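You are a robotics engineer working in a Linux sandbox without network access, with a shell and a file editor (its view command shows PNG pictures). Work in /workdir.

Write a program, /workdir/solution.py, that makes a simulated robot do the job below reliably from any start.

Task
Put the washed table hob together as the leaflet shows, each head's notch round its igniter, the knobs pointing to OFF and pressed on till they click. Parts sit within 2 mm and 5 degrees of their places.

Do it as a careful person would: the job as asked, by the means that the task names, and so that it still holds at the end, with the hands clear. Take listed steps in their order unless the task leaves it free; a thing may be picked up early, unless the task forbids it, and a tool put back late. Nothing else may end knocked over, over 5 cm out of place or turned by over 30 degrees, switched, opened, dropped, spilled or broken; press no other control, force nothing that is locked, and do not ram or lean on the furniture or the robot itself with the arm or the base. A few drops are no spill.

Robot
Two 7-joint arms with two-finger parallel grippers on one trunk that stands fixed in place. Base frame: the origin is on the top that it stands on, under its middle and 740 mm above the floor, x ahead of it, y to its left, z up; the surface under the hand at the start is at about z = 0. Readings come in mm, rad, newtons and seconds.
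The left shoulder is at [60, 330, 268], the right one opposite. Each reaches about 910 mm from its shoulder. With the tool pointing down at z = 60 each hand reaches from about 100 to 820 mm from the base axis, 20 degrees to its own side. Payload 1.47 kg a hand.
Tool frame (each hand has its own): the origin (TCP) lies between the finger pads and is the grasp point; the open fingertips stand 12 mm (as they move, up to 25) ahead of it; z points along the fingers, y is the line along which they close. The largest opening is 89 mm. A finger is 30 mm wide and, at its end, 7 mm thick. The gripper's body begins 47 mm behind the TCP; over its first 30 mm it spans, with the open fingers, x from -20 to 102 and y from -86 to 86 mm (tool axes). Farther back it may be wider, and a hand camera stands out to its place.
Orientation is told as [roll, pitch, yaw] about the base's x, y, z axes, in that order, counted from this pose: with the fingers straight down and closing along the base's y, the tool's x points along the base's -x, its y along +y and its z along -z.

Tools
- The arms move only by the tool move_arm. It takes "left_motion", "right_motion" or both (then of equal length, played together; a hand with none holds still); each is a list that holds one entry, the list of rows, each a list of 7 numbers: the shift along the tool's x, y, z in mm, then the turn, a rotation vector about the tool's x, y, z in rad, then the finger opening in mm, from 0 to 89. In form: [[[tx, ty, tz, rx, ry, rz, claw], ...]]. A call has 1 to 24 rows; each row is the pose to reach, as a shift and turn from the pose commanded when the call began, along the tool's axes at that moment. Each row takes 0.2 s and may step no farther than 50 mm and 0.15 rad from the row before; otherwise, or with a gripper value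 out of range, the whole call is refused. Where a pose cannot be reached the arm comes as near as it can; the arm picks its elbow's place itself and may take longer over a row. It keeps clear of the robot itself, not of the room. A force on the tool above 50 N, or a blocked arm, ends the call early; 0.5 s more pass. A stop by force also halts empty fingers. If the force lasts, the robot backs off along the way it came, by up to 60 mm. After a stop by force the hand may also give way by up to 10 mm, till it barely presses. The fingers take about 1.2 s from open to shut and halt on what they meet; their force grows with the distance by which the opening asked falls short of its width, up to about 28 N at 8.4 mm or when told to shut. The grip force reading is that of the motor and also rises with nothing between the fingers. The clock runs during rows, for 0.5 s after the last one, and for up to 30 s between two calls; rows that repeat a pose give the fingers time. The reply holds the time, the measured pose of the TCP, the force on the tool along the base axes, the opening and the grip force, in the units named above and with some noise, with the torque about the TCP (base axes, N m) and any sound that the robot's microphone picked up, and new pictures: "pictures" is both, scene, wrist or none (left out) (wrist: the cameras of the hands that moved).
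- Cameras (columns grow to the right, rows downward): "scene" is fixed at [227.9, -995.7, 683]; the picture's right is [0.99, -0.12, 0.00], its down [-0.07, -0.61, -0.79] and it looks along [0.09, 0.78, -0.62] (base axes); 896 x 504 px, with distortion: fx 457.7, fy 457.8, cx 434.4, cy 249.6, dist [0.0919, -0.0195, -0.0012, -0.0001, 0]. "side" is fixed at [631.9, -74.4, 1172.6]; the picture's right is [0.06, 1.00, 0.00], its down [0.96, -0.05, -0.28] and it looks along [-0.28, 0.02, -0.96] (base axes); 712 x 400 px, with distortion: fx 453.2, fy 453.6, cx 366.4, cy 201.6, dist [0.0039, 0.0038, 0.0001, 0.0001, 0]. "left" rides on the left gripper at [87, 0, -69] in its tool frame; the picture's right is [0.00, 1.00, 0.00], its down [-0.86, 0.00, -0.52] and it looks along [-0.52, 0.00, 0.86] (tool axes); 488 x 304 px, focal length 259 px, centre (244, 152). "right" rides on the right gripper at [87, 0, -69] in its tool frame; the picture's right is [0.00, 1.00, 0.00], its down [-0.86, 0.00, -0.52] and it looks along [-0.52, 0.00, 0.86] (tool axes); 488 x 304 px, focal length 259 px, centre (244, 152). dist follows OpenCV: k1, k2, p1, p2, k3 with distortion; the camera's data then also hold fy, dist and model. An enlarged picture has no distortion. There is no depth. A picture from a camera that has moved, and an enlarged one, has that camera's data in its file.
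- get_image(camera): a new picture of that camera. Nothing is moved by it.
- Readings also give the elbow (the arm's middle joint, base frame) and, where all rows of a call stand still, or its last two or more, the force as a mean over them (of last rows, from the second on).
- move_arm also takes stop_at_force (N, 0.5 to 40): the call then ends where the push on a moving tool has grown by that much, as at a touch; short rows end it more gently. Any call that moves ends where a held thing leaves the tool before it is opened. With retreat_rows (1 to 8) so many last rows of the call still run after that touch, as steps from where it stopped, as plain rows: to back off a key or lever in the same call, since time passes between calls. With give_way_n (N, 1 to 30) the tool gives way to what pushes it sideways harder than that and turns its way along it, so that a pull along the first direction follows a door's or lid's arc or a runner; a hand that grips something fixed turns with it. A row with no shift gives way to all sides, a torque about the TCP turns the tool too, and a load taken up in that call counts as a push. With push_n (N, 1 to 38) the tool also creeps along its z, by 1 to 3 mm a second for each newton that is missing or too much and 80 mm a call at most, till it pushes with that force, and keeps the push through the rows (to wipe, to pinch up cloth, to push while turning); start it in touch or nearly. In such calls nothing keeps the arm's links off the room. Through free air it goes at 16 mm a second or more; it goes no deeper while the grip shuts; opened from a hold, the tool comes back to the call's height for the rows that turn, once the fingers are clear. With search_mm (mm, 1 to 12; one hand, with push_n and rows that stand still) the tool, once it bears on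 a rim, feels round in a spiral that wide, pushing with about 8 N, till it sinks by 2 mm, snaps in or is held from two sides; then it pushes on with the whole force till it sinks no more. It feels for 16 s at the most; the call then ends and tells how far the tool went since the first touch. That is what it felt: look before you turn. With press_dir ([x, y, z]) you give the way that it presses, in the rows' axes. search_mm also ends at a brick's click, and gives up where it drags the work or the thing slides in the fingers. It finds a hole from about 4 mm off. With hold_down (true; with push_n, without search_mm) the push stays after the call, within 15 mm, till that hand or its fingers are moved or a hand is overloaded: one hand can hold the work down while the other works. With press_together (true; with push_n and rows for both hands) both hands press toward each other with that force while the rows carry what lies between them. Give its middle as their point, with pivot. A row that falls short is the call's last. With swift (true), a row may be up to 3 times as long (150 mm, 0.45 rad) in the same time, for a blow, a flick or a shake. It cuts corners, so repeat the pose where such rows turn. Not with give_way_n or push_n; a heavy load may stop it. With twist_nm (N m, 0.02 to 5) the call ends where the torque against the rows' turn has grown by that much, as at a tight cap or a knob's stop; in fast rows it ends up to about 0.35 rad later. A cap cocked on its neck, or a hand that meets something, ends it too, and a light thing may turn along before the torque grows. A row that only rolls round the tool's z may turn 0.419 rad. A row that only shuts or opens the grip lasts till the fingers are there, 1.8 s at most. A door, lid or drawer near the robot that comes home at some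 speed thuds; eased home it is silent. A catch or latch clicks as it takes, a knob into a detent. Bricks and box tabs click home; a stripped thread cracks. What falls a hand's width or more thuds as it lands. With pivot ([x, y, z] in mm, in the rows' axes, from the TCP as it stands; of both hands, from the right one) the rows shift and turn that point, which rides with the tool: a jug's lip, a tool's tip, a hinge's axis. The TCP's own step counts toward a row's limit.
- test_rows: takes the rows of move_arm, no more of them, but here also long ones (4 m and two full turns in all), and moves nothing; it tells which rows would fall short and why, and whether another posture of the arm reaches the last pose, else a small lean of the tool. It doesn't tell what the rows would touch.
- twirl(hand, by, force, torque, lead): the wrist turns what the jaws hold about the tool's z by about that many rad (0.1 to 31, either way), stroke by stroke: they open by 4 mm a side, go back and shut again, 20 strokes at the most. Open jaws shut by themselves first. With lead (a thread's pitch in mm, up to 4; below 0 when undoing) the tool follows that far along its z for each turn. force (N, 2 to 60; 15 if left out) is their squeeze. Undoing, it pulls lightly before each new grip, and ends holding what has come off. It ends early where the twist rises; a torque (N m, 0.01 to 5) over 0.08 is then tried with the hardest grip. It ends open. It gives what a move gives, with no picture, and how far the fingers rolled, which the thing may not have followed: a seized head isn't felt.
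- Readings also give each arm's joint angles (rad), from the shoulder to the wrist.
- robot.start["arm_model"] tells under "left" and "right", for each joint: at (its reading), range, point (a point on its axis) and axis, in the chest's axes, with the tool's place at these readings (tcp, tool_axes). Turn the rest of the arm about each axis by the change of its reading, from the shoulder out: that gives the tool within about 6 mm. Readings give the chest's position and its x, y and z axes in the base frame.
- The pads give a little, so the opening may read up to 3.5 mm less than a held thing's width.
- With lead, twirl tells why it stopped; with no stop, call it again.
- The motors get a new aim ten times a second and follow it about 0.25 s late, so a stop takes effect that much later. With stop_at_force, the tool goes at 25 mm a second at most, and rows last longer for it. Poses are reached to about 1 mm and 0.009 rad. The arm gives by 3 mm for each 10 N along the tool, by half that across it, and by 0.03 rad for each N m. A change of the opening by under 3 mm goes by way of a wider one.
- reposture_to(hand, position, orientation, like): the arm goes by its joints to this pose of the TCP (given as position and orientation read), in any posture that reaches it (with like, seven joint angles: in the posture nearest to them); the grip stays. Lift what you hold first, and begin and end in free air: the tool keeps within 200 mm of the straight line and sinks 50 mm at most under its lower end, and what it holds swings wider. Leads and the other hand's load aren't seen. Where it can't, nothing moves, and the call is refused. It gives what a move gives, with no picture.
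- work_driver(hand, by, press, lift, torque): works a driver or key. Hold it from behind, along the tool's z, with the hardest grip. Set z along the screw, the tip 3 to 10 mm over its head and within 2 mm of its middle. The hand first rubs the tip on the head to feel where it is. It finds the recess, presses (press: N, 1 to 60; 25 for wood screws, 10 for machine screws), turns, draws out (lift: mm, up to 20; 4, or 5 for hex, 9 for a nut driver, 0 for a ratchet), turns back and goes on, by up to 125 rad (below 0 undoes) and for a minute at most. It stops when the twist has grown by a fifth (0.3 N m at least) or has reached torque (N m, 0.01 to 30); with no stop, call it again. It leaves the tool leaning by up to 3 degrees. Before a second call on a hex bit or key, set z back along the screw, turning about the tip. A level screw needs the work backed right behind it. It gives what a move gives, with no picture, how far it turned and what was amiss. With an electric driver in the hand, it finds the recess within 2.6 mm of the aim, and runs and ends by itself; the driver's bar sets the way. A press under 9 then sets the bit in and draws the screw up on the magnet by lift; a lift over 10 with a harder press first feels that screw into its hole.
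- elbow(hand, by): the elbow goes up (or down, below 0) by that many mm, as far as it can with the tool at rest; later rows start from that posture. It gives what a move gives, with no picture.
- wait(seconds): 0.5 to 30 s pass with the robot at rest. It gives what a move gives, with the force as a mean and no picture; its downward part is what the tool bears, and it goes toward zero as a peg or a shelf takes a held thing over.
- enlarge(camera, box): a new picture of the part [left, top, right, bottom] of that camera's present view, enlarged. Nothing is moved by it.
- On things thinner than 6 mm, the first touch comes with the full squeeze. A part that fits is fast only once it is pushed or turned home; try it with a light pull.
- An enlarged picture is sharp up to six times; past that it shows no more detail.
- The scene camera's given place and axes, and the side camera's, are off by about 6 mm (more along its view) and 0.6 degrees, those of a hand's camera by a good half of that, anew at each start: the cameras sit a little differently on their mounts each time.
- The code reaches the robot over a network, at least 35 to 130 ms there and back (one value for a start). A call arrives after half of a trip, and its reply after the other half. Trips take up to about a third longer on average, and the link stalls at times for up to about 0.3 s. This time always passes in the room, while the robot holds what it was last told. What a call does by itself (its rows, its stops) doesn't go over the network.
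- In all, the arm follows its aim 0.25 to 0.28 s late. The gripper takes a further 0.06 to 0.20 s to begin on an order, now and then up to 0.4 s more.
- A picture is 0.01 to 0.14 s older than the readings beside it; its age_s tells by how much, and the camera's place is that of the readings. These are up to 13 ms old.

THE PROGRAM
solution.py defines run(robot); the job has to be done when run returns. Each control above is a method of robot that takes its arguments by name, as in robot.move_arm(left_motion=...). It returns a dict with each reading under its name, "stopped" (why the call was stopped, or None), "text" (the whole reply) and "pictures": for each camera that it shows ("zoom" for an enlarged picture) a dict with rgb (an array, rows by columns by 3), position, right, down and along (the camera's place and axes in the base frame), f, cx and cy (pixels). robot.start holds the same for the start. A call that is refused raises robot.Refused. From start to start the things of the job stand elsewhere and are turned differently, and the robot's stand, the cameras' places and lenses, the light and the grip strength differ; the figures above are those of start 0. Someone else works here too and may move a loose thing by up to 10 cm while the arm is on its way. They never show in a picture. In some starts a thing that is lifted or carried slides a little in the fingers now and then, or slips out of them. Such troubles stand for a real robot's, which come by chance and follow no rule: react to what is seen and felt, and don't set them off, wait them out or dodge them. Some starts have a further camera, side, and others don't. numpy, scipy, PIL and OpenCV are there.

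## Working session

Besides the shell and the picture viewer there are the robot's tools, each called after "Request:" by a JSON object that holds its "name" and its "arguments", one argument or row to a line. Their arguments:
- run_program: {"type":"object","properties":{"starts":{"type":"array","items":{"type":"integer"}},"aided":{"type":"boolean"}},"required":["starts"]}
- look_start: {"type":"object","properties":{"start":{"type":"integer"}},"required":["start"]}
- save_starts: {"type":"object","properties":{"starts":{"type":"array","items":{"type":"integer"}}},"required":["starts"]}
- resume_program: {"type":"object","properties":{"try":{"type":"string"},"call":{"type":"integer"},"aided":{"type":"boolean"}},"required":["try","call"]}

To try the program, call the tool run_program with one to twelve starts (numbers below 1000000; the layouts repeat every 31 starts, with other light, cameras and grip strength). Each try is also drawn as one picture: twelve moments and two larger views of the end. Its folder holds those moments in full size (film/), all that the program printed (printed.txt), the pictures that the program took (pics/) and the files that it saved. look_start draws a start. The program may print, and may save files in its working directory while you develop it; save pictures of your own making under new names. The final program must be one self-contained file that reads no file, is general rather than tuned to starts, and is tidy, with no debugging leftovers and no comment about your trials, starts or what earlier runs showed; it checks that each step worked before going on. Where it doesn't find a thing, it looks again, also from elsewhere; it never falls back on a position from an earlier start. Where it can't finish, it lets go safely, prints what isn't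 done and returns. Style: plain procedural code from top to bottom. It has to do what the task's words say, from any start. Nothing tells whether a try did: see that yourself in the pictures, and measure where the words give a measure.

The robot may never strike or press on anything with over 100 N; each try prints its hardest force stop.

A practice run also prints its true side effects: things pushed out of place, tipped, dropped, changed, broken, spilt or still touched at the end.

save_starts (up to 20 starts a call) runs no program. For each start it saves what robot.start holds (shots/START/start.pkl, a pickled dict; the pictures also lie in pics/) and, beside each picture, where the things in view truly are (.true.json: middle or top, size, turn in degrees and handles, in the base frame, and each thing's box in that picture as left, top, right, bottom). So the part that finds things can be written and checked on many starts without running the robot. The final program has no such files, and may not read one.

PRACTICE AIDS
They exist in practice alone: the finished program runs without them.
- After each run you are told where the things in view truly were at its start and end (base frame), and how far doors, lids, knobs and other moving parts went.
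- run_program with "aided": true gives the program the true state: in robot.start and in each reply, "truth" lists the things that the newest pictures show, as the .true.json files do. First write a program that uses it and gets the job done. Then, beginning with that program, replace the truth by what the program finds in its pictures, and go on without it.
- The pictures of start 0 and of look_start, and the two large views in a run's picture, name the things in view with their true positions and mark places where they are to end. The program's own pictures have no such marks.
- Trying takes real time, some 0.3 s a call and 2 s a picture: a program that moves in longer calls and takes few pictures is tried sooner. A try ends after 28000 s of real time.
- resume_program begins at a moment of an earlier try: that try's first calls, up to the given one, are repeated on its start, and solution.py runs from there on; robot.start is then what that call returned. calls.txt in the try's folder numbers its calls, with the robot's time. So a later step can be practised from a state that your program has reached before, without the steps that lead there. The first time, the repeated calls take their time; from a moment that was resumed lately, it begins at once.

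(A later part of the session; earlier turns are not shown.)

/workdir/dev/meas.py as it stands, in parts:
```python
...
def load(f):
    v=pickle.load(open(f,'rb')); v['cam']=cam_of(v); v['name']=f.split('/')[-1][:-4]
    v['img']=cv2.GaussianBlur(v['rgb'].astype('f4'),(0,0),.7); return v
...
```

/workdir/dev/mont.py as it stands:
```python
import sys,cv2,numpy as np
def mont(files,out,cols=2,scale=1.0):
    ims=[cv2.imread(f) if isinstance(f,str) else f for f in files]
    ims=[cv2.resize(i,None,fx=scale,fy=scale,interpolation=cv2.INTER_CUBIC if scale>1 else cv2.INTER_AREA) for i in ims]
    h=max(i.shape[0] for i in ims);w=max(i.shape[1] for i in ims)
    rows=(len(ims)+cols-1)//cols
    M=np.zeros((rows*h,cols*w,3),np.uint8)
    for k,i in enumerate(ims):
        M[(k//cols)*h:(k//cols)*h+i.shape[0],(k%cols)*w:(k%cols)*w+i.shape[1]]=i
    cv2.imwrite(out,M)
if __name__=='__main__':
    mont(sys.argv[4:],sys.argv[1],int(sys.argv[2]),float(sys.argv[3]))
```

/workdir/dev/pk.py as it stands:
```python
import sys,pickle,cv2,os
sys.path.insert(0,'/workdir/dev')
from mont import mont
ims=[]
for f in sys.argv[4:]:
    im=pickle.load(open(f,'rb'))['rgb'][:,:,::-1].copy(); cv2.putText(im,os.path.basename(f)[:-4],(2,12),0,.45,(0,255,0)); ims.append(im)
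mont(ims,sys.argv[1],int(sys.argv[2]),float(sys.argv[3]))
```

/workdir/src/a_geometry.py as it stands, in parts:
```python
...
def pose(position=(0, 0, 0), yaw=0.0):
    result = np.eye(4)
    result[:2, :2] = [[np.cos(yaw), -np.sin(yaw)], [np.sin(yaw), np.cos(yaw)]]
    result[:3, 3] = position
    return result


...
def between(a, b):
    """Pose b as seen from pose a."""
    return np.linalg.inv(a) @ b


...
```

Request:
{"name": "run_program", "arguments": {
  "starts": [1,2,4,5,6,7,8,13,15,20,21,28]
}}

```text
start 1: the program ran to its end; ended at 417 s after 309 calls; force stops 0; side effects: none; picture: runs/013_start1/film.png
truly, at the start (base frame, mm): table hob body middle [294.0, -200.0, 40.0], turned -90.0 degrees; large spill dish middle [196.0, 91.0, 8.0], turned -66.0 degrees; large burner head middle [143.0, -657.0, 12.0], turned 5.0 degrees; large flame ring middle [569.0, 190.0, 6.0], turned -164.0 degrees; large burner cap middle [441.0, -704.0, 8.0], turned 81.0 degrees; large pan support middle [388.0, -477.0, 28.0], turned -65.0 degrees; small spill dish middle [169.0, -460.0, 8.0], turned -111.0 degrees; small burner head middle [481.0, -153.0, 12.0], turned -54.0 degrees; small flame ring middle [349.0, -648.0, 6.0], turned -112.0 degrees; small burner cap middle [372.0, 211.0, 8.0], turned -128.0 degrees; small pan support middle [405.0, 70.0, 28.0], turned -119.0 degrees; hob knob middle [7.0, 114.0, 14.0], turned 77.0 degrees; hob knob middle [54.0, -522.0, 14.0], turned 79.0 degrees
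truly, at the end (base frame, mm): table hob body middle [294.0, -200.0, 40.0], turned -90.0 degrees; large spill dish middle [312.0, -116.0, 70.0], turned -98.0 degrees; large burner head middle [314.0, -115.0, 75.0], turned -90.0 degrees; large flame ring middle [569.0, 190.0, 6.0], turned -164.0 degrees; large burner cap middle [441.0, -704.0, 8.0], turned 81.0 degrees; large pan support middle [388.0, -477.0, 28.0], turned -65.0 degrees; small spill dish middle [313.0, -291.0, 70.0], turned -124.0 degrees; small burner head middle [313.0, -292.0, 75.0], turned -87.0 degrees; small flame ring middle [349.0, -648.0, 6.0], turned -112.0 degrees; small burner cap middle [372.0, 211.0, 8.0], turned -128.0 degrees; small pan support middle [405.0, 70.0, 28.0], turned -119.0 degrees; hob knob middle [7.0, 114.0, 14.0], turned 77.0 degrees; hob knob middle [54.0, -522.0, 14.0], turned 79.0 degrees
Not done: small head, large ring, small ring, large cap, small cap, large support, small support, knob, knob.
noroute: noroute: noroute: press:Shead press:Shead press:Shead press:Shead press:Shead press:Shead SLIP:Shead Shead:8picks:FAILED refusals 9

start 2: the program ran to its end; ended at 427 s after 297 calls; force stops 0; side effects: none; picture: runs/013_start2/film.png
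truly, at the start (base frame, mm): table hob body middle [340.0, -108.0, 40.0], turned -91.0 degrees; large spill dish middle [189.0, 162.0, 8.0], turned -75.0 degrees; large burner head middle [543.0, -446.0, 12.0], turned -63.0 degrees; large flame ring middle [382.0, 387.0, 6.0], turned -95.0 degrees; large burner cap middle [195.0, -611.0, 8.0], turned -163.0 degrees; large pan support middle [435.0, -607.0, 28.0], turned 169.0 degrees; small spill dish middle [373.0, -367.0, 8.0], turned 89.0 degrees; small burner head middle [322.0, 266.0, 12.0], turned -126.0 degrees; small flame ring middle [217.0, -349.0, 6.0], turned 171.0 degrees; small burner cap middle [187.0, 339.0, 8.0], turned 66.0 degrees; small pan support middle [506.0, 232.0, 28.0], turned 7.0 degrees; hob knob middle [272.0, 404.0, 14.0], turned -175.0 degrees; hob knob middle [534.0, -349.0, 14.0], turned 173.0 degrees; table hob leaflet middle [625.0, -75.0, 133.0], turned -91.0 degrees
truly, at the end (base frame, mm): table hob body middle [340.0, -108.0, 40.0], turned -91.0 degrees; large spill dish middle [359.0, -23.0, 70.0], turned -75.0 degrees; large burner head middle [360.0, -23.0, 75.0], turned -89.0 degrees; large flame ring middle [382.0, 387.0, 6.0], turned -95.0 degrees; large burner cap middle [195.0, -611.0, 8.0], turned -163.0 degrees; large pan support middle [435.0, -607.0, 28.0], turned 169.0 degrees; small spill dish middle [359.0, -201.0, 70.0], turned 118.0 degrees; small burner head middle [322.0, 266.0, 12.0], turned -126.0 degrees; small flame ring middle [217.0, -349.0, 6.0], turned 171.0 degrees; small burner cap middle [187.0, 339.0, 8.0], turned 66.0 degrees; small pan support middle [506.0, 232.0, 28.0], turned 7.0 degrees; hob knob middle [272.0, 404.0, 14.0],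 turned -175.0 degrees; hob knob middle [534.0, -349.0, 14.0], turned 173.0 degrees
Not done: large head, small head, large ring, small ring, large cap, small cap, large support, small support, knob, knob.
press:Lhead press:Lhead press:Lhead press:Lhead press:Lhead press:Lhead Lhead:8picks:FAILED refusals 0

start 4: the program ran to its end; ended at 564 s after 417 calls; force stops 0; side effects: none; picture: runs/013_start4/film.png
truly, at the start (base frame, mm): table hob body middle [297.0, -127.0, 40.0], turned -4.0 degrees; large spill dish middle [195.0, 103.0, 8.0], turned -106.0 degrees; large burner head middle [251.0, -496.0, 12.0], turned -20.0 degrees; large flame ring middle [167.0, 299.0, 6.0], turned -161.0 degrees; large burner cap middle [597.0, -463.0, 8.0], turned -16.0 degrees; large pan support middle [458.0, -430.0, 28.0], turned -93.0 degrees; small spill dish middle [237.0, -362.0, 8.0], turned -173.0 degrees; small burner head middle [538.0, 139.0, 12.0], turned 156.0 degrees; small flame ring middle [395.0, -593.0, 6.0], turned -24.0 degrees; small burner cap middle [497.0, 306.0, 8.0], turned 131.0 degrees; small pan support middle [378.0, 114.0, 28.0], turned -139.0 degrees; hob knob middle [306.0, 360.0, 14.0], turned -78.0 degrees; hob knob middle [488.0, -597.0, 14.0], turned -36.0 degrees; table hob leaflet middle [679.0, -150.0, 133.0], turned -90.0 degrees
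truly, at the end (base frame, mm): table hob body middle [297.0, -127.0, 40.0], turned -4.0 degrees; large spill dish middle [213.0, -103.0, 70.0], turned -125.0 degrees; large burner head middle [214.0, -103.0, 75.0], turned -3.0 degrees; large flame ring middle [214.0, -104.0, 88.0], turned -179.0 degrees; large burner cap middle [214.0, -104.0, 96.0], turned 61.0 degrees; large pan support middle [215.0, -103.0, 90.0], turned -4.0 degrees; small spill dish middle [390.0, -115.0, 70.0], turned -131.0 degrees; small burner head middle [390.0, -114.0, 75.0], turned -3.0 degrees; small flame ring middle [390.0, -114.0, 88.0], turned 45.0 degrees; small burner cap middle [390.0, -114.0, 96.0], turned 83.0 degrees; small pan support middle [389.0, -115.0, 90.0], turned 177.0 degrees; hob knob middle [382.0, -231.0, 79.0], turned -4.0 degrees; hob knob middle [206.0, -219.0, 79.0], turned -3.0 degrees
The hob is put together.
Shead:2picks noroute:Lring noroute:Lring Lring:2picks SLIP:Sring search:Sring Sring:2picks press:knob refusals 8

start 5: the program ran to its end; ended at 400 s after 247 calls; force stops 0; side effects: none; picture: runs/013_start5/film.png
truly, at the start (base frame, mm): table hob body middle [312.0, -35.0, 40.0], turned -172.0 degrees; large spill dish middle [251.0, 229.0, 8.0], turned -86.0 degrees; large burner head middle [233.0, -419.0, 12.0], turned 155.0 degrees; large flame ring middle [388.0, 474.0, 6.0], turned -108.0 degrees; large burner cap middle [624.0, -328.0, 8.0], turned 64.0 degrees; large pan support middle [383.0, -344.0, 28.0], turned -67.0 degrees; small spill dish middle [197.0, -296.0, 8.0], turned 88.0 degrees; small burner head middle [194.0, 340.0, 12.0], turned -32.0 degrees; small flame ring middle [409.0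, -578.0, 6.0], turned -55.0 degrees; small burner cap middle [100.0, 181.0, 8.0], turned -105.0 degrees; small pan support middle [480.0, 283.0, 28.0], turned 73.0 degrees; hob knob middle [359.0, 324.0, 14.0], turned 45.0 degrees; hob knob middle [537.0, -379.0, 14.0], turned -149.0 degrees; table hob leaflet middle [627.0, -25.0, 133.0], turned -93.0 degrees
truly, at the end (base frame, mm): table hob body middle [312.0, -35.0, 40.0], turned -172.0 degrees; large spill dish middle [397.0, -42.0, 70.0], turned -107.0 degrees; large burner head middle [398.0, -42.0, 75.0], turned -172.0 degrees; large flame ring middle [388.0, 474.0, 6.0], turned -108.0 degrees; large burner cap middle [624.0, -328.0, 8.0], turned 64.0 degrees; large pan support middle [383.0, -344.0, 28.0], turned -67.0 degrees; small spill dish middle [222.0, -67.0, 70.0], turned 171.0 degrees; small burner head middle [165.0, 237.0, 12.0], turned 51.0 degrees; small flame ring middle [409.0, -578.0, 6.0], turned -55.0 degrees; small burner cap middle [100.0, 181.0, 8.0], turned -105.0 degrees; small pan support middle [480.0, 283.0, 28.0], turned 73.0 degrees; hob knob middle [359.0, 324.0, 14.0], turned 45.0 degrees; hob knob middle [537.0, -379.0, 14.0], turned -149.0 degrees
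Not done: small head, large ring, small ring, large cap, small cap, large support, small support, knob, knob.
relay:Shead SLIP:Shead noroute:Shead search:Shead Shead:1picks:FAILED refusals 5

start 6: the program ran to its end; ended at 489 s after 346 calls; force stops 0; side effects: none; picture: runs/013_start6/film.png
truly, at the start (base frame, mm): table hob body middle [344.0, 250.0, 40.0], turned -90.0 degrees; large spill dish middle [75.0, 491.0, 8.0], turned 105.0 degrees; large burner head middle [455.0, -162.0, 12.0], turned 13.0 degrees; large flame ring middle [251.0, 737.0, 6.0], turned 146.0 degrees; large burner cap middle [582.0, -149.0, 8.0], turned 76.0 degrees; large pan support middle [455.0, -24.0, 28.0], turned -91.0 degrees; small spill dish middle [300.0, -51.0, 8.0], turned -172.0 degrees; small burner head middle [422.0, 740.0, 12.0], turned -111.0 degrees; small flame ring middle [105.0, -38.0, 6.0], turned -160.0 degrees; small burner cap middle [603.0, 632.0, 8.0], turned -158.0 degrees; small pan support middle [416.0, 544.0, 28.0], turned -101.0 degrees; hob knob middle [588.0, 553.0, 14.0], turned 119.0 degrees; hob knob middle [264.0, -222.0, 14.0], turned -119.0 degrees; table hob leaflet middle [662.0, 246.0, 133.0], turned -85.0 degrees
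truly, at the end (base frame, mm): table hob body middle [344.0, 250.0, 40.0], turned -90.0 degrees; large spill dish middle [362.0, 336.0, 70.0], turned -30.0 degrees; large burner head middle [363.0, 335.0, 75.0], turned -90.0 degrees; large flame ring middle [251.0, 737.0, 6.0], turned 146.0 degrees; large burner cap middle [582.0, -149.0, 8.0], turned 76.0 degrees; large pan support middle [455.0, -24.0, 28.0], turned -91.0 degrees; small spill dish middle [362.0, 159.0, 70.0], turned -156.0 degrees; small burner head middle [364.0, 158.0, 75.0], turned -90.0 degrees; small flame ring middle [105.0, -38.0, 6.0], turned -160.0 degrees; small burner cap middle [603.0, 632.0, 8.0], turned -158.0 degrees; small pan support middle [416.0, 544.0, 28.0], turned -101.0 degrees; hob knob middle [588.0, 553.0, 14.0], turned 119.0 degrees; hob knob middle [264.0, -222.0, 14.0], turned -119.0 degrees; paprika tin middle [208.0, -825.0, 10.0], turned -78.0 degrees
Not done: small head, large ring, small ring, large cap, small cap, large support, small support, knob, knob.
repost press:Lhead press:Lhead Lhead:2picks press:Shead press:Shead press:Shead Shead:8picks:FAILED refusals 0

start 7: the program ran to its end; ended at 391 s after 305 calls; force stops 0; side effects: none; picture: runs/013_start7/film.png
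truly, at the start (base frame, mm): table hob body middle [344.0, -250.0, 40.0], turned -90.0 degrees; large spill dish middle [163.0, 48.0, 8.0], turned -80.0 degrees; large burner head middle [423.0, -698.0, 12.0], turned 41.0 degrees; large flame ring middle [322.0, 179.0, 6.0], turned -53.0 degrees; large burner cap middle [604.0, -525.0, 8.0], turned 115.0 degrees; large pan support middle [409.0, -574.0, 28.0], turned -90.0 degrees; small spill dish middle [127.0, -541.0, 8.0], turned 57.0 degrees; small burner head middle [624.0, 22.0, 12.0], turned 97.0 degrees; small flame ring middle [196.0, -726.0, 6.0], turned 3.0 degrees; small burner cap middle [155.0, 195.0, 8.0], turned 146.0 degrees; small pan support middle [439.0, 28.0, 28.0], turned -97.0 degrees; hob knob middle [441.0, 139.0, 14.0], turned -4.0 degrees; hob knob middle [542.0, -723.0, 14.0], turned 101.0 degrees; table hob leaflet middle [649.0, -248.0, 133.0], turned -90.0 degrees
truly, at the end (base frame, mm): table hob body middle [344.0, -250.0, 40.0], turned -90.0 degrees; large spill dish middle [362.0, -165.0, 70.0], turned -124.0 degrees; large burner head middle [363.0, -166.0, 75.0], turned -91.0 degrees; large flame ring middle [322.0, 179.0, 6.0], turned -53.0 degrees; large burner cap middle [604.0, -525.0, 8.0], turned 115.0 degrees; large pan support middle [409.0, -574.0, 28.0], turned -90.0 degrees; small spill dish middle [363.0, -342.0, 70.0], turned 132.0 degrees; small burner head middle [364.0, -342.0, 75.0], turned -90.0 degrees; small flame ring middle [196.0, -726.0, 6.0], turned 3.0 degrees; small burner cap middle [155.0, 195.0, 8.0], turned 146.0 degrees; small pan support middle [439.0, 28.0, 28.0], turned -97.0 degrees; hob knob middle [441.0, 139.0, 14.0], turned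 -4.0 degrees; hob knob middle [542.0, -723.0, 14.0], turned 101.0 degrees
Not done: small head, large ring, small ring, large cap, small cap, large support, small support, knob, knob.
relay:Shead press:Shead press:Shead press:Shead press:Shead press:Shead press:Shead press:Shead Shead:8picks:FAILED refusals 0

start 8: the program ran to its end; ended at 214 s after 130 calls; force stops 0; side effects: none; picture: runs/013_start8/film.png
truly, at the start (base frame, mm): table hob body middle [344.0, -150.0, 40.0], turned -90.0 degrees; large spill dish middle [213.0, 122.0, 8.0], turned -91.0 degrees; large burner head middle [619.0, -552.0, 12.0], turned 154.0 degrees; large flame ring middle [374.0, 319.0, 6.0], turned -117.0 degrees; large burner cap middle [153.0, -506.0, 8.0], turned -36.0 degrees; large pan support middle [438.0, -427.0, 28.0], turned -65.0 degrees; small spill dish middle [279.0, -442.0, 8.0], turned 1.0 degrees; small burner head middle [533.0, 290.0, 12.0], turned -143.0 degrees; small flame ring middle [249.0, -569.0, 6.0], turned -7.0 degrees; small burner cap middle [260.0, 329.0, 8.0], turned -120.0 degrees; small pan support middle [471.0, 145.0, 28.0], turned -117.0 degrees; hob knob middle [112.0, 229.0, 14.0], turned 49.0 degrees; hob knob middle [463.0, -600.0, 14.0], turned 148.0 degrees; table hob leaflet middle [656.0, -174.0, 133.0], turned -92.0 degrees
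truly, at the end (base frame, mm): table hob body middle [344.0, -150.0, 40.0], turned -90.0 degrees; large spill dish middle [364.0, -64.0, 70.0], turned -119.0 degrees; large burner head middle [512.0, -400.0, 12.0], turned -180.0 degrees; large flame ring middle [374.0, 319.0, 6.0], turned -117.0 degrees; large burner cap middle [153.0, -506.0, 8.0], turned -36.0 degrees; large pan support middle [438.0, -427.0, 28.0], turned -65.0 degrees; small spill dish middle [363.0, -241.0, 70.0], turned 46.0 degrees; small burner head middle [533.0, 290.0, 12.0], turned -143.0 degrees; small flame ring middle [249.0, -569.0, 6.0], turned -7.0 degrees; small burner cap middle [260.0, 329.0, 8.0], turned -120.0 degrees; small pan support middle [471.0, 145.0, 28.0], turned -117.0 degrees; hob knob middle [112.0, 229.0, 14.0], turned 49.0 degrees; hob knob middle [463.0, -600.0, 14.0], turned 148.0 degrees
Not done: large head, small head, large ring, small ring, large cap, small cap, large support, small support, knob, knob.
SLIP:Lhead noroute:Lhead search:Lhead Lhead:1picks:FAILED refusals 0

start 13: the program ran to its end; ended at 561 s after 435 calls; force stops 0; side effects: none; picture: runs/013_start13/film.png
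truly, at the start (base frame, mm): table hob body middle [344.0, -250.0, 40.0], turned -90.0 degrees; large spill dish middle [271.0, 23.0, 8.0], turned -66.0 degrees; large burner head middle [378.0, -731.0, 12.0], turned -20.0 degrees; large flame ring middle [599.0, 40.0, 6.0], turned -98.0 degrees; large burner cap middle [649.0, -522.0, 8.0], turned 152.0 degrees; large pan support middle [450.0, -552.0, 28.0], turned -82.0 degrees; small spill dish middle [159.0, -682.0, 8.0], turned -118.0 degrees; small burner head middle [482.0, 288.0, 12.0], turned 124.0 degrees; small flame ring middle [147.0, -549.0, 6.0], turned -45.0 degrees; small burner cap middle [14.0, -137.0, 8.0], turned -161.0 degrees; small pan support middle [446.0, 23.0, 28.0], turned -117.0 degrees; hob knob middle [191.0, 145.0, 14.0], turned 159.0 degrees; hob knob middle [517.0, -280.0, 14.0], turned 107.0 degrees; table hob leaflet middle [660.0, -221.0, 133.0], turned -89.0 degrees
truly, at the end (base frame, mm): table hob body middle [344.0, -250.0, 40.0], turned -90.0 degrees; large spill dish middle [363.0, -165.0, 70.0], turned -96.0 degrees; large burner head middle [364.0, -165.0, 75.0], turned -91.0 degrees; large flame ring middle [599.0, 40.0, 6.0], turned -98.0 degrees; large burner cap middle [649.0, -522.0, 8.0], turned 152.0 degrees; large pan support middle [450.0, -552.0, 28.0], turned -82.0 degrees; small spill dish middle [364.0, -342.0, 70.0], turned -42.0 degrees; small burner head middle [364.0, -341.0, 75.0], turned -87.0 degrees; small flame ring middle [147.0, -549.0, 6.0], turned -45.0 degrees; small burner cap middle [14.0, -137.0, 8.0], turned -161.0 degrees; small pan support middle [446.0, 23.0, 28.0], turned -117.0 degrees; hob knob middle [191.0, 145.0, 14.0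], turned 159.0 degrees; hob knob middle [517.0, -280.0, 14.0], turned 107.0 degrees
Not done: small head, large ring, small ring, large cap, small cap, large support, small support, knob, knob.
search:Sdish Sdish:2picks press:Lhead press:Lhead press:Lhead press:Lhead press:Lhead press:Lhead Lhead:7picks press:Shead press:Shead press:Shead press:Shead press:Shead SLIP:Shead noroute:Shead Shead:8picks:FAILED refusals 0

start 15: the program ran to its end; ended at 616 s after 436 calls; force stops 0; side effects: none; picture: runs/013_start15/film.png
truly, at the start (base frame, mm): table hob body middle [307.0, -164.0, 40.0], turned -175.0 degrees; large spill dish middle [174.0, 180.0, 8.0], turned 56.0 degrees; large burner head middle [329.0, -586.0, 12.0], turned -81.0 degrees; large flame ring middle [426.0, 311.0, 6.0], turned -14.0 degrees; large burner cap middle [449.0, -581.0, 8.0], turned 3.0 degrees; large pan support middle [463.0, -417.0, 28.0], turned -91.0 degrees; small spill dish middle [213.0, -406.0, 8.0], turned -138.0 degrees; small burner head middle [544.0, 295.0, 12.0], turned -11.0 degrees; small flame ring middle [210.0, -639.0, 6.0], turned 78.0 degrees; small burner cap middle [166.0, 35.0, 8.0], turned -82.0 degrees; small pan support middle [367.0, 164.0, 28.0], turned -78.0 degrees; hob knob middle [688.0, 122.0, 14.0], turned -156.0 degrees; hob knob middle [637.0, -416.0, 14.0], turned 23.0 degrees; table hob leaflet middle [686.0, -151.0, 133.0], turned -90.0 degrees
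truly, at the end (base frame, mm): table hob body middle [307.0, -164.0, 40.0], turned -175.0 degrees; large spill dish middle [393.0, -175.0, 70.0], turned 0.0 degrees; large burner head middle [393.0, -176.0, 75.0], turned -174.0 degrees; large flame ring middle [393.0, -175.0, 88.0], turned -69.0 degrees; large burner cap middle [393.0, -174.0, 96.0], turned 92.0 degrees; large pan support middle [392.0, -174.0, 90.0], turned -84.0 degrees; small spill dish middle [216.0, -192.0, 70.0], turned -28.0 degrees; small burner head middle [217.0, -192.0, 75.0], turned -174.0 degrees; small flame ring middle [216.0, -192.0, 88.0], turned -172.0 degrees; small burner cap middle [216.0, -191.0, 96.0], turned -107.0 degrees; small pan support middle [216.0, -190.0, 90.0], turned -84.0 degrees; hob knob middle [382.0, -59.0, 79.0], turned -175.0 degrees; hob knob middle [206.0, -76.0, 79.0], turned -173.0 degrees
The hob is put together.
search:Ldish search:Ldish Ldish:3picks search:Sdish Sdish:2picks SLIP:Lcap noroute:Lcap search:Lcap Lcap:2picks Ssupport:2picks press:knob search:knob press:knob refusals 0

start 20: the program ran to its end; ended at 696 s after 460 calls; force stops 0; side effects: none; picture: runs/013_start20/film.png
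truly, at the start (base frame, mm): table hob body middle [345.0, 63.0, 40.0], turned 179.0 degrees; large spill dish middle [250.0, 316.0, 8.0], turned -32.0 degrees; large burner head middle [249.0, -301.0, 12.0], turned 149.0 degrees; large flame ring middle [35.0, 161.0, 6.0], turned -149.0 degrees; large burner cap middle [581.0, -381.0, 8.0], turned -177.0 degrees; large pan support middle [438.0, -272.0, 28.0], turned -49.0 degrees; small spill dish middle [155.0, -145.0, 8.0], turned -78.0 degrees; small burner head middle [612.0, 340.0, 12.0], turned -16.0 degrees; small flame ring middle [429.0, -418.0, 6.0], turned -135.0 degrees; small burner cap middle [436.0, 538.0, 8.0], turned -60.0 degrees; small pan support middle [446.0, 298.0, 28.0], turned -121.0 degrees; hob knob middle [531.0, 538.0, 14.0], turned -40.0 degrees; hob knob middle [639.0, -204.0, 14.0], turned 34.0 degrees; table hob leaflet middle [665.0, 72.0, 133.0], turned -86.0 degrees
truly, at the end (base frame, mm): table hob body middle [345.0, 63.0, 40.0], turned 179.0 degrees; large spill dish middle [430.0, 42.0, 70.0], turned -93.0 degrees; large burner head middle [430.0, 42.0, 75.0], turned 179.0 degrees; large flame ring middle [430.0, 42.0, 88.0], turned -60.0 degrees; large burner cap middle [430.0, 42.0, 96.0], turned -133.0 degrees; large pan support middle [430.0, 43.0, 90.0], turned -1.0 degrees; small spill dish middle [253.0, 46.0, 70.0], turned -33.0 degrees; small burner head middle [252.0, 46.0, 75.0], turned 179.0 degrees; small flame ring middle [252.0, 46.0, 88.0], turned -31.0 degrees; small burner cap middle [252.0, 45.0, 96.0], turned -152.0 degrees; small pan support middle [253.0, 46.0, 90.0], turned -91.0 degrees; hob knob middle [432.0, 159.0, 79.0], turned 179.0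 degrees; hob knob middle [255.0, 163.0, 79.0], turned 179.0 degrees
The hob is put together.
repost press:Shead Shead:4picks search:Ssupport Ssupport:2picks refusals 0

start 21: the program ran to its end; ended at 541 s after 426 calls; force stops 0; side effects: none; picture: runs/013_start21/film.png
truly, at the start (base frame, mm): table hob body middle [344.0, 250.0, 40.0], turned -90.0 degrees; large spill dish middle [278.0, 558.0, 8.0], turned -91.0 degrees; large burner head middle [347.0, -265.0, 12.0], turned 74.0 degrees; large flame ring middle [594.0, 549.0, 6.0], turned -10.0 degrees; large burner cap middle [499.0, -168.0, 8.0], turned -89.0 degrees; large pan support middle [421.0, -24.0, 28.0], turned -72.0 degrees; small spill dish middle [137.0, 88.0, 8.0], turned -16.0 degrees; small burner head middle [476.0, 675.0, 12.0], turned 77.0 degrees; small flame ring middle [170.0, -136.0, 6.0], turned 97.0 degrees; small burner cap middle [94.0, 491.0, 8.0], turned 18.0 degrees; small pan support middle [440.0, 523.0, 28.0], turned -116.0 degrees; hob knob middle [511.0, 315.0, 14.0], turned -45.0 degrees; hob knob middle [691.0, -103.0, 14.0], turned -147.0 degrees; table hob leaflet middle [667.0, 261.0, 133.0], turned -87.0 degrees
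truly, at the end (base frame, mm): table hob body middle [344.0, 250.0, 40.0], turned -90.0 degrees; large spill dish middle [364.0, 334.0, 70.0], turned -145.0 degrees; large burner head middle [364.0, 335.0, 75.0], turned -90.0 degrees; large flame ring middle [594.0, 549.0, 6.0], turned -10.0 degrees; large burner cap middle [499.0, -168.0, 8.0], turned -89.0 degrees; large pan support middle [421.0, -24.0, 28.0], turned -72.0 degrees; small spill dish middle [362.0, 158.0, 70.0], turned 14.0 degrees; small burner head middle [364.0, 158.0, 75.0], turned -90.0 degrees; small flame ring middle [170.0, -136.0, 6.0], turned 97.0 degrees; small burner cap middle [94.0, 491.0, 8.0], turned 18.0 degrees; small pan support middle [440.0, 523.0, 28.0], turned -116.0 degrees; hob knob middle [511.0, 315.0, 14.0], turned -45.0 degrees; hob knob middle [691.0, -103.0, 14.0], turned -147.0 degrees; paprika tin middle [208.0, -825.0, 10.0], turned -78.0 degrees
Not done: small head, large ring, small ring, large cap, small cap, large support, small support, knob, knob.
repost press:Lhead press:Lhead press:Lhead press:Lhead press:Lhead Lhead:6picks press:Shead press:Shead press:Shead Shead:8picks:FAILED refusals 0

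start 28: the program ran to its end; ended at 538 s after 379 calls; force stops 0; side effects: none; picture: runs/013_start28/film.png
truly, at the start (base frame, mm): table hob body middle [272.0, 103.0, 40.0], turned -10.0 degrees; large spill dish middle [373.0, 373.0, 8.0], turned -156.0 degrees; large burner head middle [520.0, -273.0, 12.0], turned 8.0 degrees; large flame ring middle [190.0, 392.0, 6.0], turned 179.0 degrees; large burner cap middle [529.0, -367.0, 8.0], turned -106.0 degrees; large pan support middle [370.0, -173.0, 28.0], turned -64.0 degrees; small spill dish middle [75.0, -171.0, 8.0], turned 153.0 degrees; small burner head middle [200.0, 312.0, 12.0], turned -47.0 degrees; small flame ring middle [380.0, -334.0, 6.0], turned 123.0 degrees; small burner cap middle [237.0, 560.0, 8.0], turned 29.0 degrees; small pan support middle [452.0, 577.0, 28.0], turned 92.0 degrees; hob knob middle [567.0, 320.0, 14.0], turned -122.0 degrees; hob knob middle [201.0, -285.0, 14.0], turned -26.0 degrees; table hob leaflet middle [622.0, 59.0, 133.0], turned -92.0 degrees
truly, at the end (base frame, mm): table hob body middle [272.0, 103.0, 40.0], turned -10.0 degrees; large spill dish middle [191.0, 136.0, 70.0], turned 136.0 degrees; large burner head middle [191.0, 137.0, 75.0], turned -10.0 degrees; large flame ring middle [192.0, 137.0, 88.0], turned 109.0 degrees; large burner cap middle [192.0, 136.0, 96.0], turned -26.0 degrees; large pan support middle [192.0, 137.0, 90.0], turned -100.0 degrees; small spill dish middle [366.0, 106.0, 70.0], turned 157.0 degrees; small burner head middle [366.0, 107.0, 75.0], turned -10.0 degrees; small flame ring middle [365.0, 106.0, 88.0], turned -172.0 degrees; small burner cap middle [365.0, 107.0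, 96.0], turned -56.0 degrees; small pan support middle [367.0, 106.0, 90.0], turned 80.0 degrees; hob knob middle [346.0, -9.0, 79.0], turned -10.0 degrees; hob knob middle [172.0, 21.0, 79.0], turned -12.0 degrees
The hob is put together.
press:knob noroute:knob noroute:knob knob:2picks refusals 6
```

```bash
cd /workdir; for s in 1 28 20; do stat -c '%y %n' runs/013_start$s/{solution.py,s001.pkl,log.txt}; done | cut -c12-19,36-; for s in 2 6; do echo "--- $s"; sed -n '/== Lhead/,$p' runs/013_start$s/log.txt | sed 's/ j \[[^]]*\]//' | cut -c1-170 | head -32; done
```

```text
00:18:53 runs/013_start1/solution.py
00:19:02 runs/013_start1/s001.pkl
00:29:16 runs/013_start1/log.txt
00:19:18 runs/013_start28/solution.py
00:19:37 runs/013_start28/s001.pkl
00:31:12 runs/013_start28/log.txt
00:18:17 runs/013_start20/solution.py
00:18:31 runs/013_start20/s001.pkl
00:33:34 runs/013_start20/log.txt
--- 2
 171.4 == Lhead (542.1,-447.8,0.0 y-155.3 t0.0)
 171.4  plan right final cost2.3 w56 (542.1,-447.8,31.2 y24.7 t0.0) roll38-> (359.5,-23.4,94.2 y-0.6 t0.0) roll314
 178.1   standing s039.pkl q0.83 (542.9,-446.8,0.0 y-153.6 t0.0) vs guess [-1.1 -0.6 0.0 |-0.0 0.0 1.7]
 186.9   pick True w 56.1
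 198.0   held s041.pkl q0.89 w 56.1 slide(tool) [0.3 -0.0 -0.0 |-0.5 0.2 -0.1]
 204.4   lowered short 0.5 xy err [-0.1  0. ] F [-1.  -0.8  0.4] w 56.1
 208.8   seated s042.pkl q0.90 (359.1,-23.3,64.9 y-179.5 t0.3) vs guess [0.4 -0.1 1.9 |-0.2 0.3 1.1]
 208.8  plan right final cost1.1 w56 (358.9,-23.4,96.2 y-44.5 t0.3) roll270-> (359.5,-23.4,94.2 y-45.6 t0.0) roll269
 211.5   seated s043.pkl q0.86 (359.3,-22.5,64.9 y-178.9 t0.4) vs guess [-0.2 -0.8 -0.0 |0.1 0.1 0.6]
 220.3   pick True w 55.1
 221.4   held s045.pkl q0.88 w 55.1 slide(tool) [1.5 -2.0 -0.0 |0.5 0.4 0.0]
 226.2   lowered short 7.0 xy err [-1.4  0.8] F [-1.9  0.9 -0.9] w 55.1
 243.5   press 9 {'search_mm': 3} moved [-1.1  0.8 -7. ] F [-0.47  0.03  6.34]
 247.5   seated s046.pkl q0.84 (358.1,-23.2,65.0 y-178.5 t0.3) vs guess [1.4 -0.2 2.0 |0.0 0.3 2.2]
 247.5  plan right final cost1.0 w56 (357.9,-23.2,96.3 y-43.5 t0.3) roll271-> (359.5,-23.4,94.2 y-45.6 t0.0) roll269
 249.1   seated s047.pkl q0.87 (358.3,-23.3,65.0 y-178.6 t0.4) vs guess [-0.2 0.1 -0.0 |-0.1 0.1 -0.1]
 258.3   pick True w 55.2
 259.4   held s049.pkl q0.86 w 55.2 slide(tool) [1.0 0.1 -0.0 |0.2 0.1 0.4]
 264.9   lowered short 1.9 xy err [-1.2  0.5] F [-1.8  0.1  1.2] w 55.2
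 268.8   seated s050.pkl q0.89 (359.0,-23.2,65.0 y179.6 t0.3) vs guess [0.5 -0.3 2.0 |-0.0 0.3 0.2]
 268.8  plan right final cost1.0 w56 (358.8,-23.1,96.2 y-45.4 t0.3) roll269-> (359.5,-23.4,94.2 y-45.6 t0.0) roll269
 270.5   seated s051.pkl q0.84 (358.9,-23.3,65.0 y179.6 t0.2) vs guess [0.1 0.1 0.0 |0.0 -0.1 0.0]
 279.6   pick True w 55.3
 280.7   held s053.pkl q0.92 w 55.3 slide(tool) [1.3 1.2 0.0 |-0.0 0.0 -0.5]
 285.1   lowered short 9.7 xy err [0.7 0.4] F [-0.5  1.   0.9] w 55.3
 287.8    ! right (358.4,-22.4,95.3 y-46.5 t0.4) w 55.3 F [-2.79  0.05  5.15] stopped in row 8 (right hand): it sank and bears again, or is held from two sides; the comma
 287.8   press 9 {'search_mm': 3} moved [-1.9  0.2 -7.9] F [-2.79  0.05  5.15]
 291.2   seated s054.pkl q0.85 (359.2,-23.4,65.2 y179.3 t0.4) vs guess [0.3 0.0 2.2 |-0.0 0.4 -0.1]
 291.2  plan right final cost1.0 w56 (359.0,-23.5,96.4 y-45.7 t0.4) roll268-> (359.5,-23.4,94.2 y-45.6 t0.0) roll269
 293.0   seated s055.pkl q0.89 (359.0,-23.1,65.2 y179.2 t0.2) vs guess [0.2 -0.4 0.0 |-0.1 -0.1 -0.1]
 301.8   pick True w 55.4
 303.0   held s057.pkl q0.89 w 55.4 slide(tool) [0.5 -0.2 -0.0 |-0.2 -0.4 0.2]
--- 6
 174.9 == Lhead (455.7,-162.7,-0.0 y-76.6 t0.0)
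 174.9  plan left final cost1.8 w56 (455.7,-162.7,31.2 y73.4 t0.0) roll125-> (362.8,335.0,94.2 y-30.0 t0.0) roll329
 179.5   standing s039.pkl q0.81 (454.5,-162.4,-0.0 y-76.6 t0.0) vs guess [-0.6 -1.1 -0.0 |-0.0 -0.0 0.0]
 188.7   pick True w 55.6
 197.5   held s041.pkl q0.91 w 55.6 slide(tool) [1.0 1.2 -0.0 |0.8 -0.5 0.8]
 202.4   lowered short 6.3 xy err [-0.6  1.2] F [0.  0.9 0.7] w 55.6
 219.8   press 9 {'search_mm': 3} moved [-1.1  1.6 -7.4] F [-0.49  0.59  6.7 ]
 224.0   seated s042.pkl q0.87 (361.3,336.6,64.7 y-179.3 t0.3) vs guess [1.5 -1.6 1.7 |0.3 0.2 0.7]
 224.0  plan left final cost1.8 w56 (361.2,336.8,96.0 y-44.3 t0.3) roll314-> (362.8,335.0,94.2 y-45.0 t0.0) roll314
 226.3   seated s043.pkl q0.83 (361.7,337.0,64.7 y-178.6 t0.4) vs guess [-0.4 -0.4 0.0 |-0.5 0.1 0.7]
 235.4   pick True w 55.5
 236.7   held s045.pkl q0.92 w 55.5 slide(tool) [0.2 0.9 0.0 |1.1 -0.7 0.9]
 241.3   lowered short 9.6 xy err [0.9 0.1] F [-1.3 -0.6  0.4] w 55.5
 244.3    ! left (361.1,335.4,95.4 y-44.0 t0.9) w 55.5 F [-2.88  1.67  5.24] stopped in row 8 (left hand): it sank and bears again, or is held from two sides; the command
 244.3   press 9 {'search_mm': 3} moved [-2.4  1.5 -8.2] F [-2.88  1.67  5.24]
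 248.1   seated s046.pkl q0.83 (362.2,335.9,64.7 y-179.3 t0.6) vs guess [0.6 -0.9 1.7 |-0.3 0.5 0.7]
 248.1 == Shead (420.2,744.0,-0.0 y167.6 t0.0)
 248.1  plan left final cost2.7 w45 (420.2,744.0,32.9 y-12.4 t0.0) roll299-> (362.8,158.0,95.9 y0.0 t0.0) roll30
 253.1   standing s047.pkl q0.72 (421.6,740.9,0.0 y158.9 t0.0) vs guess [-2.0 2.8 0.0 |-0.0 -0.0 -8.8]
 253.1  plan left final cost2.5 w45 (421.6,740.9,32.9 y-21.1 t0.0) roll290-> (362.8,158.0,95.9 y0.0 t0.0) roll30
 255.3   standing s048.pkl q0.74 (421.7,740.7,-0.0 y158.7 t0.0) vs guess [-0.1 0.1 -0.0 |-0.0 -0.0 -0.2]
 264.3   pick True w 45.0
 275.6   held s050.pkl q0.87 w 45.0 slide(tool) [0.4 1.0 -0.0 |0.7 -0.7 -0.3]
 281.6   lowered short 0.0 xy err [-0.4  0.5] F [-2.3  1.5  1.8] w 45.0
 285.7   seated s051.pkl q0.87 (361.7,157.9,65.5 y-179.9 t0.9) vs guess [1.1 0.1 2.5 |0.4 0.8 0.1]
 294.9  plan right final cost2.2 w45 (361.3,158.1,98.4 y-14.9 t0.9) roll286-> (362.8,158.0,95.9 y-15.0 t0.0) roll287
 306.5   seated s052.pkl q0.85 (362.0,157.9,65.5 y-179.6 t0.2) vs guess [-0.3 -0.0 -0.0 |-0.6 -0.8 0.3]
 315.6   pick True w 44.6
 316.8   held s054.pkl q0.85 w 44.6 slide(tool) [0.8 0.0 0.0 |0.0 -0.0 0.1]
 321.5   lowered short 8.8 xy err [-1.5  0.7] F [-1.6 -1.   1. ] w 44.6
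 324.1    ! right (362.7,157.5,98.4 y-14.8 t0.5) w 44.6 F [-2.48 -1.49  5.43] stopped in row 8 (right hand): it sank and bears again, or is held from two sides; the comma
 324.1   press 9 {'search_mm': 3} moved [-0.5 -1.2 -5.8] F [-2.48 -1.49  5.43]
```

```bash
cd /workdir; for s in 1 4 5 8 13 15; do echo "--- $s"; grep -B3 -A5 'left the tool' runs/013_start$s/log.txt | sed 's/ j \[[^]]*\]//' | cut -c1-190; done
```

```text
--- 1
 387.1   seated s070.pkl q0.84 (311.3,-292.5,66.9 y-178.8 t0.7) vs guess [1.8 0.4 3.9 |-0.2 0.7 1.1]
 387.1  plan left final cost2.4 w45 (312.5,-291.7,101.7 y31.2 t9.3) roll96-> (314.7,-291.1,97.8 y30.0 t10.0) roll94
 388.9   seated s071.pkl q0.86 (311.6,-291.8,66.9 y-178.8 t0.7) vs guess [-0.3 -0.8 -0.0 |-0.1 -0.1 -0.0]
 400.4    ! left (310.9,-290.6,140.7 y31.2 t9.1) w 0.0 F [ 0.7 -0.6 -0.9] stopped in row 4 (left hand): the held thing left the tool; the commanded pose is now the measured one {}
 403.4   pick False w 63.1
 417.0 END noroute: noroute: noroute: press:Shead press:Shead press:Shead press:Shead press:Shead press:Shead SLIP:Shead Shead:8picks:FAILED
--- 4
 290.3 == Sring (394.4,-592.8,-0.0 y0.0 t0.0)
 300.4  plan right final cost0.4 w43 (394.4,-592.8,25.8 y135.0 t0.0) roll173-> (390.2,-114.5,107.8 y-153.8 t0.0) roll173
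 304.2   standing s057.pkl q0.95 (395.4,-592.7,-0.0 y0.6 t0.0) vs guess [1.1 0.1 -0.0 |0.0 0.0 0.6]
 313.7    ! right (396.5,-592.8,65.3 y135.1 t0.2) w 0.0 F [0.4 0.1 0.1] stopped in row 4 (right hand): the held thing left the tool; the commanded pose is now the measured one {}
 316.4   pick False w 60.9
 318.3   look_for True near [ 396. -593.   40.] (394.7,-591.9,-0.0 y0.0 t0.0)
 318.3  plan right final cost0.1 w43 (394.7,-591.9,25.8 y165.0 t0.0) roll203-> (390.2,-114.5,107.8 y-123.8 t0.0) roll203
 321.8   standing s059.pkl q0.91 (394.8,-591.9,0.0 y-0.0 t0.0) vs guess [0.2 -0.0 0.0 |0.0 0.0 -0.0]
 330.6   pick True w 42.4
--- 5
 211.7  plan left RELAY cost2.3 w45 (195.9,344.8,36.3 y-107.4 t27.0) roll217-> (198.7,240.1,36.3 y75.0 t27.0) roll136
 218.1   standing s043.pkl q0.77 (193.7,339.5,0.0 y-120.6 t0.0) vs guess [0.8 -0.3 0.0 |0.0 0.0 1.7]
 226.9   pick True w 44.8
 232.0    ! left (205.1,264.0,107.6 y114.3 t27.3) w 0.0 F [-0.5  0.2 -0.3] stopped in row 22 (left hand): the held thing left the tool; the commanded pose is now the measured one {}
 232.0    no route left (205.1,264.0,107.6 y114.3 t27.3) (198.7,240.1,81.3 y75.0 t27.0) every row is in reach
 389.7   look_for False near [204. 269.  71.] None
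 400.4 END relay:Shead SLIP:Shead noroute:Shead search:Shead Shead:1picks:FAILED
--- 8
 159.1  plan right final cost0.9 w56 (619.7,-552.5,31.2 y-159.7 t0.0) roll222-> (362.9,-64.8,94.2 y-44.9 t0.0) roll274
 164.7   standing s039.pkl q0.78 (618.9,-552.0,0.0 y65.1 t0.0) vs guess [0.1 0.9 0.0 |-0.0 -0.0 -0.2]
 173.9   pick True w 55.5
 176.4    ! right (549.3,-435.4,162.6 y-143.1 t0.4) w 21.3 F [-0.1  2.   0. ] stopped in row 9 (right hand): the held thing left the tool; the commanded pose is now the measured one {'heard'
 176.4    no route right (549.3,-435.4,162.6 y-143.1 t0.4) (362.9,-64.8,139.2 y-44.9 t0.0) every row is in reach
 179.0   look_for True near [ 550. -435.  132.] (512.3,-399.5,-0.0 y90.8 t0.0)
 179.0  plan None
 179.0  plan None
 179.0  plan None
--- 13
 544.0  plan right final cost2.9 w45 (361.1,-344.2,100.8 y45.4 t8.3) roll53-> (361.8,-343.1,97.8 y45.1 t10.0) roll54
 546.0   seated s097.pkl q0.78 (362.6,-343.0,65.9 y-179.8 t1.1) vs guess [-0.6 -1.1 0.0 |-2.7 1.3 -0.3]
 555.0   pick True w 44.4
 556.1    ! right (361.1,-343.8,141.3 y45.3 t10.3) w 0.2 F [-0.4  0.4  0.3] stopped in row 2 (right hand): the held thing left the tool; the commanded pose is now the measured one {}
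 556.1    no route right (361.1,-343.8,141.3 y45.3 t10.3) (361.8,-343.1,142.8 y45.1 t10.0) every row is in reach
 560.5 END search:Sdish Sdish:2picks press:Lhead press:Lhead press:Lhead press:Lhead press:Lhead press:Lhead Lhead:7picks press:Shead press:Shead press:Shead press:Shead press:Shead SLIP:She
--- 15
 376.0  plan right final cost0.1 w56 (450.2,-579.2,28.3 y165.0 t0.0) roll198-> (393.0,-175.3,116.3 y-144.6 t0.0) roll190
 381.8   standing s061.pkl q0.91 (449.5,-581.3,-0.0 y0.5 t0.0) vs guess [-0.7 -2.0 -0.0 |0.0 0.0 0.5]
 390.6   pick True w 56.2
 393.1    ! right (477.5,-387.2,113.9 y-173.3 t0.1) w 0.2 F [0.5 1.4 0.8] stopped in row 9 (right hand): the held thing left the tool; the commanded pose is now the measured one {}
 393.1    no route right (477.5,-387.2,113.9 y-173.3 t0.1) (393.0,-175.3,161.3 y-144.6 t0.0) every row is in reach
 395.1   look_for True near [ 478. -388.   85.] (470.0,-518.1,-0.0 y0.0 t0.0)
 395.1  plan right final cost1.0 w56 (470.0,-518.1,28.3 y105.0 t0.0) roll130-> (393.0,-175.3,116.3 y-174.6 t0.0) roll160
 399.3   standing s063.pkl q0.78 (469.0,-519.6,-0.0 y0.4 t0.0) vs guess [-0.9 -1.6 -0.0 |0.0 -0.0 0.4]
 408.3   pick True w 55.9
```

```bash
cd /workdir/dev; cat > t_heldy.py <<'E'
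from off import *
for d in sorted(glob.glob(sys.argv[1])):
    R={'left':[],'right':[]}
    for f in sorted(glob.glob(d+'/s*.pkl')):
        p=pickle.load(open(f,'rb')); e=p['extra']
        if e and e['tag']=='held' and e['kind']!='dish' and e['q']>.5:
            H=between(p['tool'],e['fit']@pose((0,0,{'head':14,'ring':6,'cap':10,'support':50,'knob':20}[e['kind']])))
            R[p['hand']].append(f"{e['kind'][0]}{H[1,3]:+.1f}")
    print(d[-12:],'L',*R['left'][:9],'| R',*R['right'][:9])
E
python3 t_heldy.py '/workdir/runs/013_start*'; grep -h "adjust \['left', " ../runs/013_start*/log.txt | cut -c30-
```

```text
s/013_start1 L h+0.5 | R h-0.2 h-0.2 h-0.1 h-0.2 h-0.2 h-0.1 h-0.2
/013_start13 L | R h+0.2 h+0.2 h+0.2 h+0.2 h+0.2 h+0.2 h+0.2 h+0.1 h+0.2
/013_start15 L r+0.2 k+0.1 | R h+0.7 h+0.6 r+0.7 c+0.6 c+0.6 s+0.8 s+0.7 s+0.7 k+1.1
s/013_start2 L | R h-0.5 h-0.5 h-0.5 h-0.5 h-0.5 h-0.5 h-0.5 h-0.5
/013_start20 L h+0.1 r+0.1 c-0.1 s+0.1 k+0.1 | R h-0.1 h-0.1 h-0.2 h-0.2 r-0.1 c-0.2 s-0.1 k-0.3
/013_start21 L h-0.2 h-0.2 h-0.2 h-0.2 h-0.2 h-0.2 h-0.2 | R h-0.4 h-0.3 h-0.4 h-0.3 h-0.4 h-0.4 h-0.4
/013_start28 L h-0.3 r-0.3 c-0.2 s-0.2 s-0.3 k-0.2 | R h-0.4 r-0.4 c-0.3 k-0.3
s/013_start4 L h+0.4 h+0.4 r+0.3 c+0.3 k+0.4 | R h-0.2 r-0.2 c-0.2 s-0.3 s-0.2 k-0.4
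s/013_start5 L | R h+0.3
s/013_start6 L h+0.8 h+0.8 h+0.8 | R h-0.6 h-0.5 h-0.6 h-0.6 h-0.6 h-0.6 h-0.6
s/013_start7 L | R h+0.3 h+0.3 h+0.4 h+0.3 h+0.4 h+0.3 h+0.4 h+0.3 h+0.3
s/013_start8 L | R
'] 16 q0.83 (283.0,-200.1,0.0 y-90.0 t0.0) [0.2 5.5 -7.7 |-0.2 0.0 -0.0] [3.0 -3.5 3.2 |0.0 -0.3 0.5]
'] 16 q0.83 (333.1,-249.8,0.0 y-89.9 t0.0) [0.7 -2.7 -2.3 |-0.1 0.0 0.1] [-3.0 2.2 6.7 |0.4 0.0 -0.1]
'] 16 q0.85 (305.6,-153.4,0.0 y-174.6 t0.0) [-0.3 0.7 -2.0 |0.2 -0.4 -0.0] [-0.2 0.2 -0.7 |-0.0 -0.4 -0.4]
'] 16 q0.87 (328.5,-108.1,0.0 y-90.6 t0.0) [3.1 1.4 4.4 |-0.6 -0.2 -0.2] [-2.1 -0.4 -4.5 |-0.1 -0.0 -0.1]
'] 16 q0.90 (345.2,74.1,0.0 y178.8 t0.0) [0.0 -4.5 5.2 |0.1 -0.1 0.3] [-1.5 1.0 5.1 |0.1 -0.0 0.3]
'] 16 q0.82 (332.8,250.1,0.0 y-89.9 t0.0) [-0.8 -2.1 4.9 |0.1 -0.2 -0.2] [1.3 0.4 -1.4 |0.3 0.2 0.1]
'] 16 q0.86 (270.2,92.3,0.0 y-9.8 t0.0) [-3.1 -1.4 1.1 |0.1 -0.1 -0.3] [-3.6 6.7 2.2 |0.1 0.2 -0.1]
'] 16 q0.91 (296.5,-138.4,0.0 y-3.8 t0.0) [2.4 2.9 -2.8 |-0.0 -0.1 -0.2] [0.8 3.6 -2.0 |-0.0 0.0 0.1]
'] 16 q0.82 (309.9,-24.3,0.0 y-171.9 t0.0) [-1.1 2.8 -4.8 |0.1 0.4 0.5] [-1.2 -3.3 -1.5 |-0.1 0.1 0.0]
'] 16 q0.77 (332.8,250.0,0.0 y-90.0 t0.0) [4.9 -1.5 -3.2 |-0.1 -0.4 -0.2] [-4.2 -0.4 -4.7 |0.0 0.2 0.1]
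'] 16 q0.80 (333.0,-250.0,0.0 y-90.0 t0.0) [-1.2 -0.7 -0.7 |-0.2 -0.0 0.1] [-0.1 -1.1 2.8 |-0.6 -0.3 -0.1]
'] 16 q0.87 (333.0,-149.8,0.0 y-89.9 t0.0) [-2.1 -2.6 -2.0 |-0.3 -0.3 -0.0] [-2.9 -1.9 3.6 |0.1 0.3 -0.1]
```

```bash
cd /workdir/dev; R=../runs; grep -n 's0' $R/013_start5/log.txt | tail -3 | cut -c1-80; python3 pk.py ../view/a.png 3 1 $R/013_start5/s044.pkl $R/013_start5/s045.pkl $R/013_start5/s046.pkl $R/013_start8/s040.pkl $R/013_start15/s062.pkl $R/013_start15/s063.pkl $R/013_start2/s042.pkl $R/013_start6/s051.pkl $R/013_start1/s070.pkl; grep 'left the tool' $R/013_start8/log.txt; grep -A3 'heard' $R/013_start{5,15}/log.txt | cut -c1-250 | head -20
```

```text
23: 193.8   held s041.pkl q0.85 w 55.1 slide(tool) [-0.2 0.3 0.0 |-0.1 -0.2 0.5]
25: 203.4   seated s042.pkl q0.82 (398.4,-41.6,63.0 y98.5 t0.7) vs guess [0.3 -0
33: 218.1   standing s043.pkl q0.77 (193.7,339.5,0.0 y-120.6 t0.0) vs guess [0.8
 176.4    ! right (549.3,-435.4,162.6 y-143.1 t0.4) w 21.3 F [-0.1  2.   0. ] stopped in row 9 (right hand): the held thing left the tool; the commanded pose is now the measured one {'heard': 'thud'}
../runs/013_start15/log.txt: 554.9    ! right (207.2,-71.0,94.2 y-111.9 t19.7) w 34.5 F [0.54 0.02 4.56] stopped in row 8 (right hand): it sank and bears again, or is held from two sides; the commanded pose is now t {'heard': 'snap'}
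../runs/013_start15/log.txt- 554.9   press 9 {'search_mm': 3} moved [  2.2   0.9 -11.8] F [0.54 0.02 4.56]
../runs/013_start15/log.txt- 558.7   seated s087.pkl q0.69 (205.4,-76.3,65.0 y-82.6 t0.7) vs guess [0.7 -0.5 0.0 |-0.2 0.6 2.0]
../runs/013_start15/log.txt- 558.7 == knob (681.1,117.7,0.0 y-36.7 t0.0)
--
../runs/013_start15/log.txt: 602.6    ! left (378.8,-56.0,95.0 y139.4 t19.5) w 33.4 F [-1.56  1.41  5.32] stopped in row 8 (left hand): it sank and bears again, or is held from two sides; the commanded pose is now th {'heard': 'snap'}
../runs/013_start15/log.txt- 602.6   press 9 {'search_mm': 3} moved [ -0.9   1.3 -11.1] F [-1.56  1.41  5.32]
../runs/013_start15/log.txt- 606.2   seated s093.pkl q0.80 (381.8,-58.9,65.0 y-85.1 t0.4) vs guess [0.0 -0.2 0.0 |-0.0 -0.4 -0.5]
../runs/013_start15/log.txt- 615.8 END search:Ldish search:Ldish Ldish:3picks search:Sdish Sdish:2picks SLIP:Lcap noroute:Lcap search:Lcap Lcap:2picks Ssupport:2picks press:knob search:knob press:knob
```

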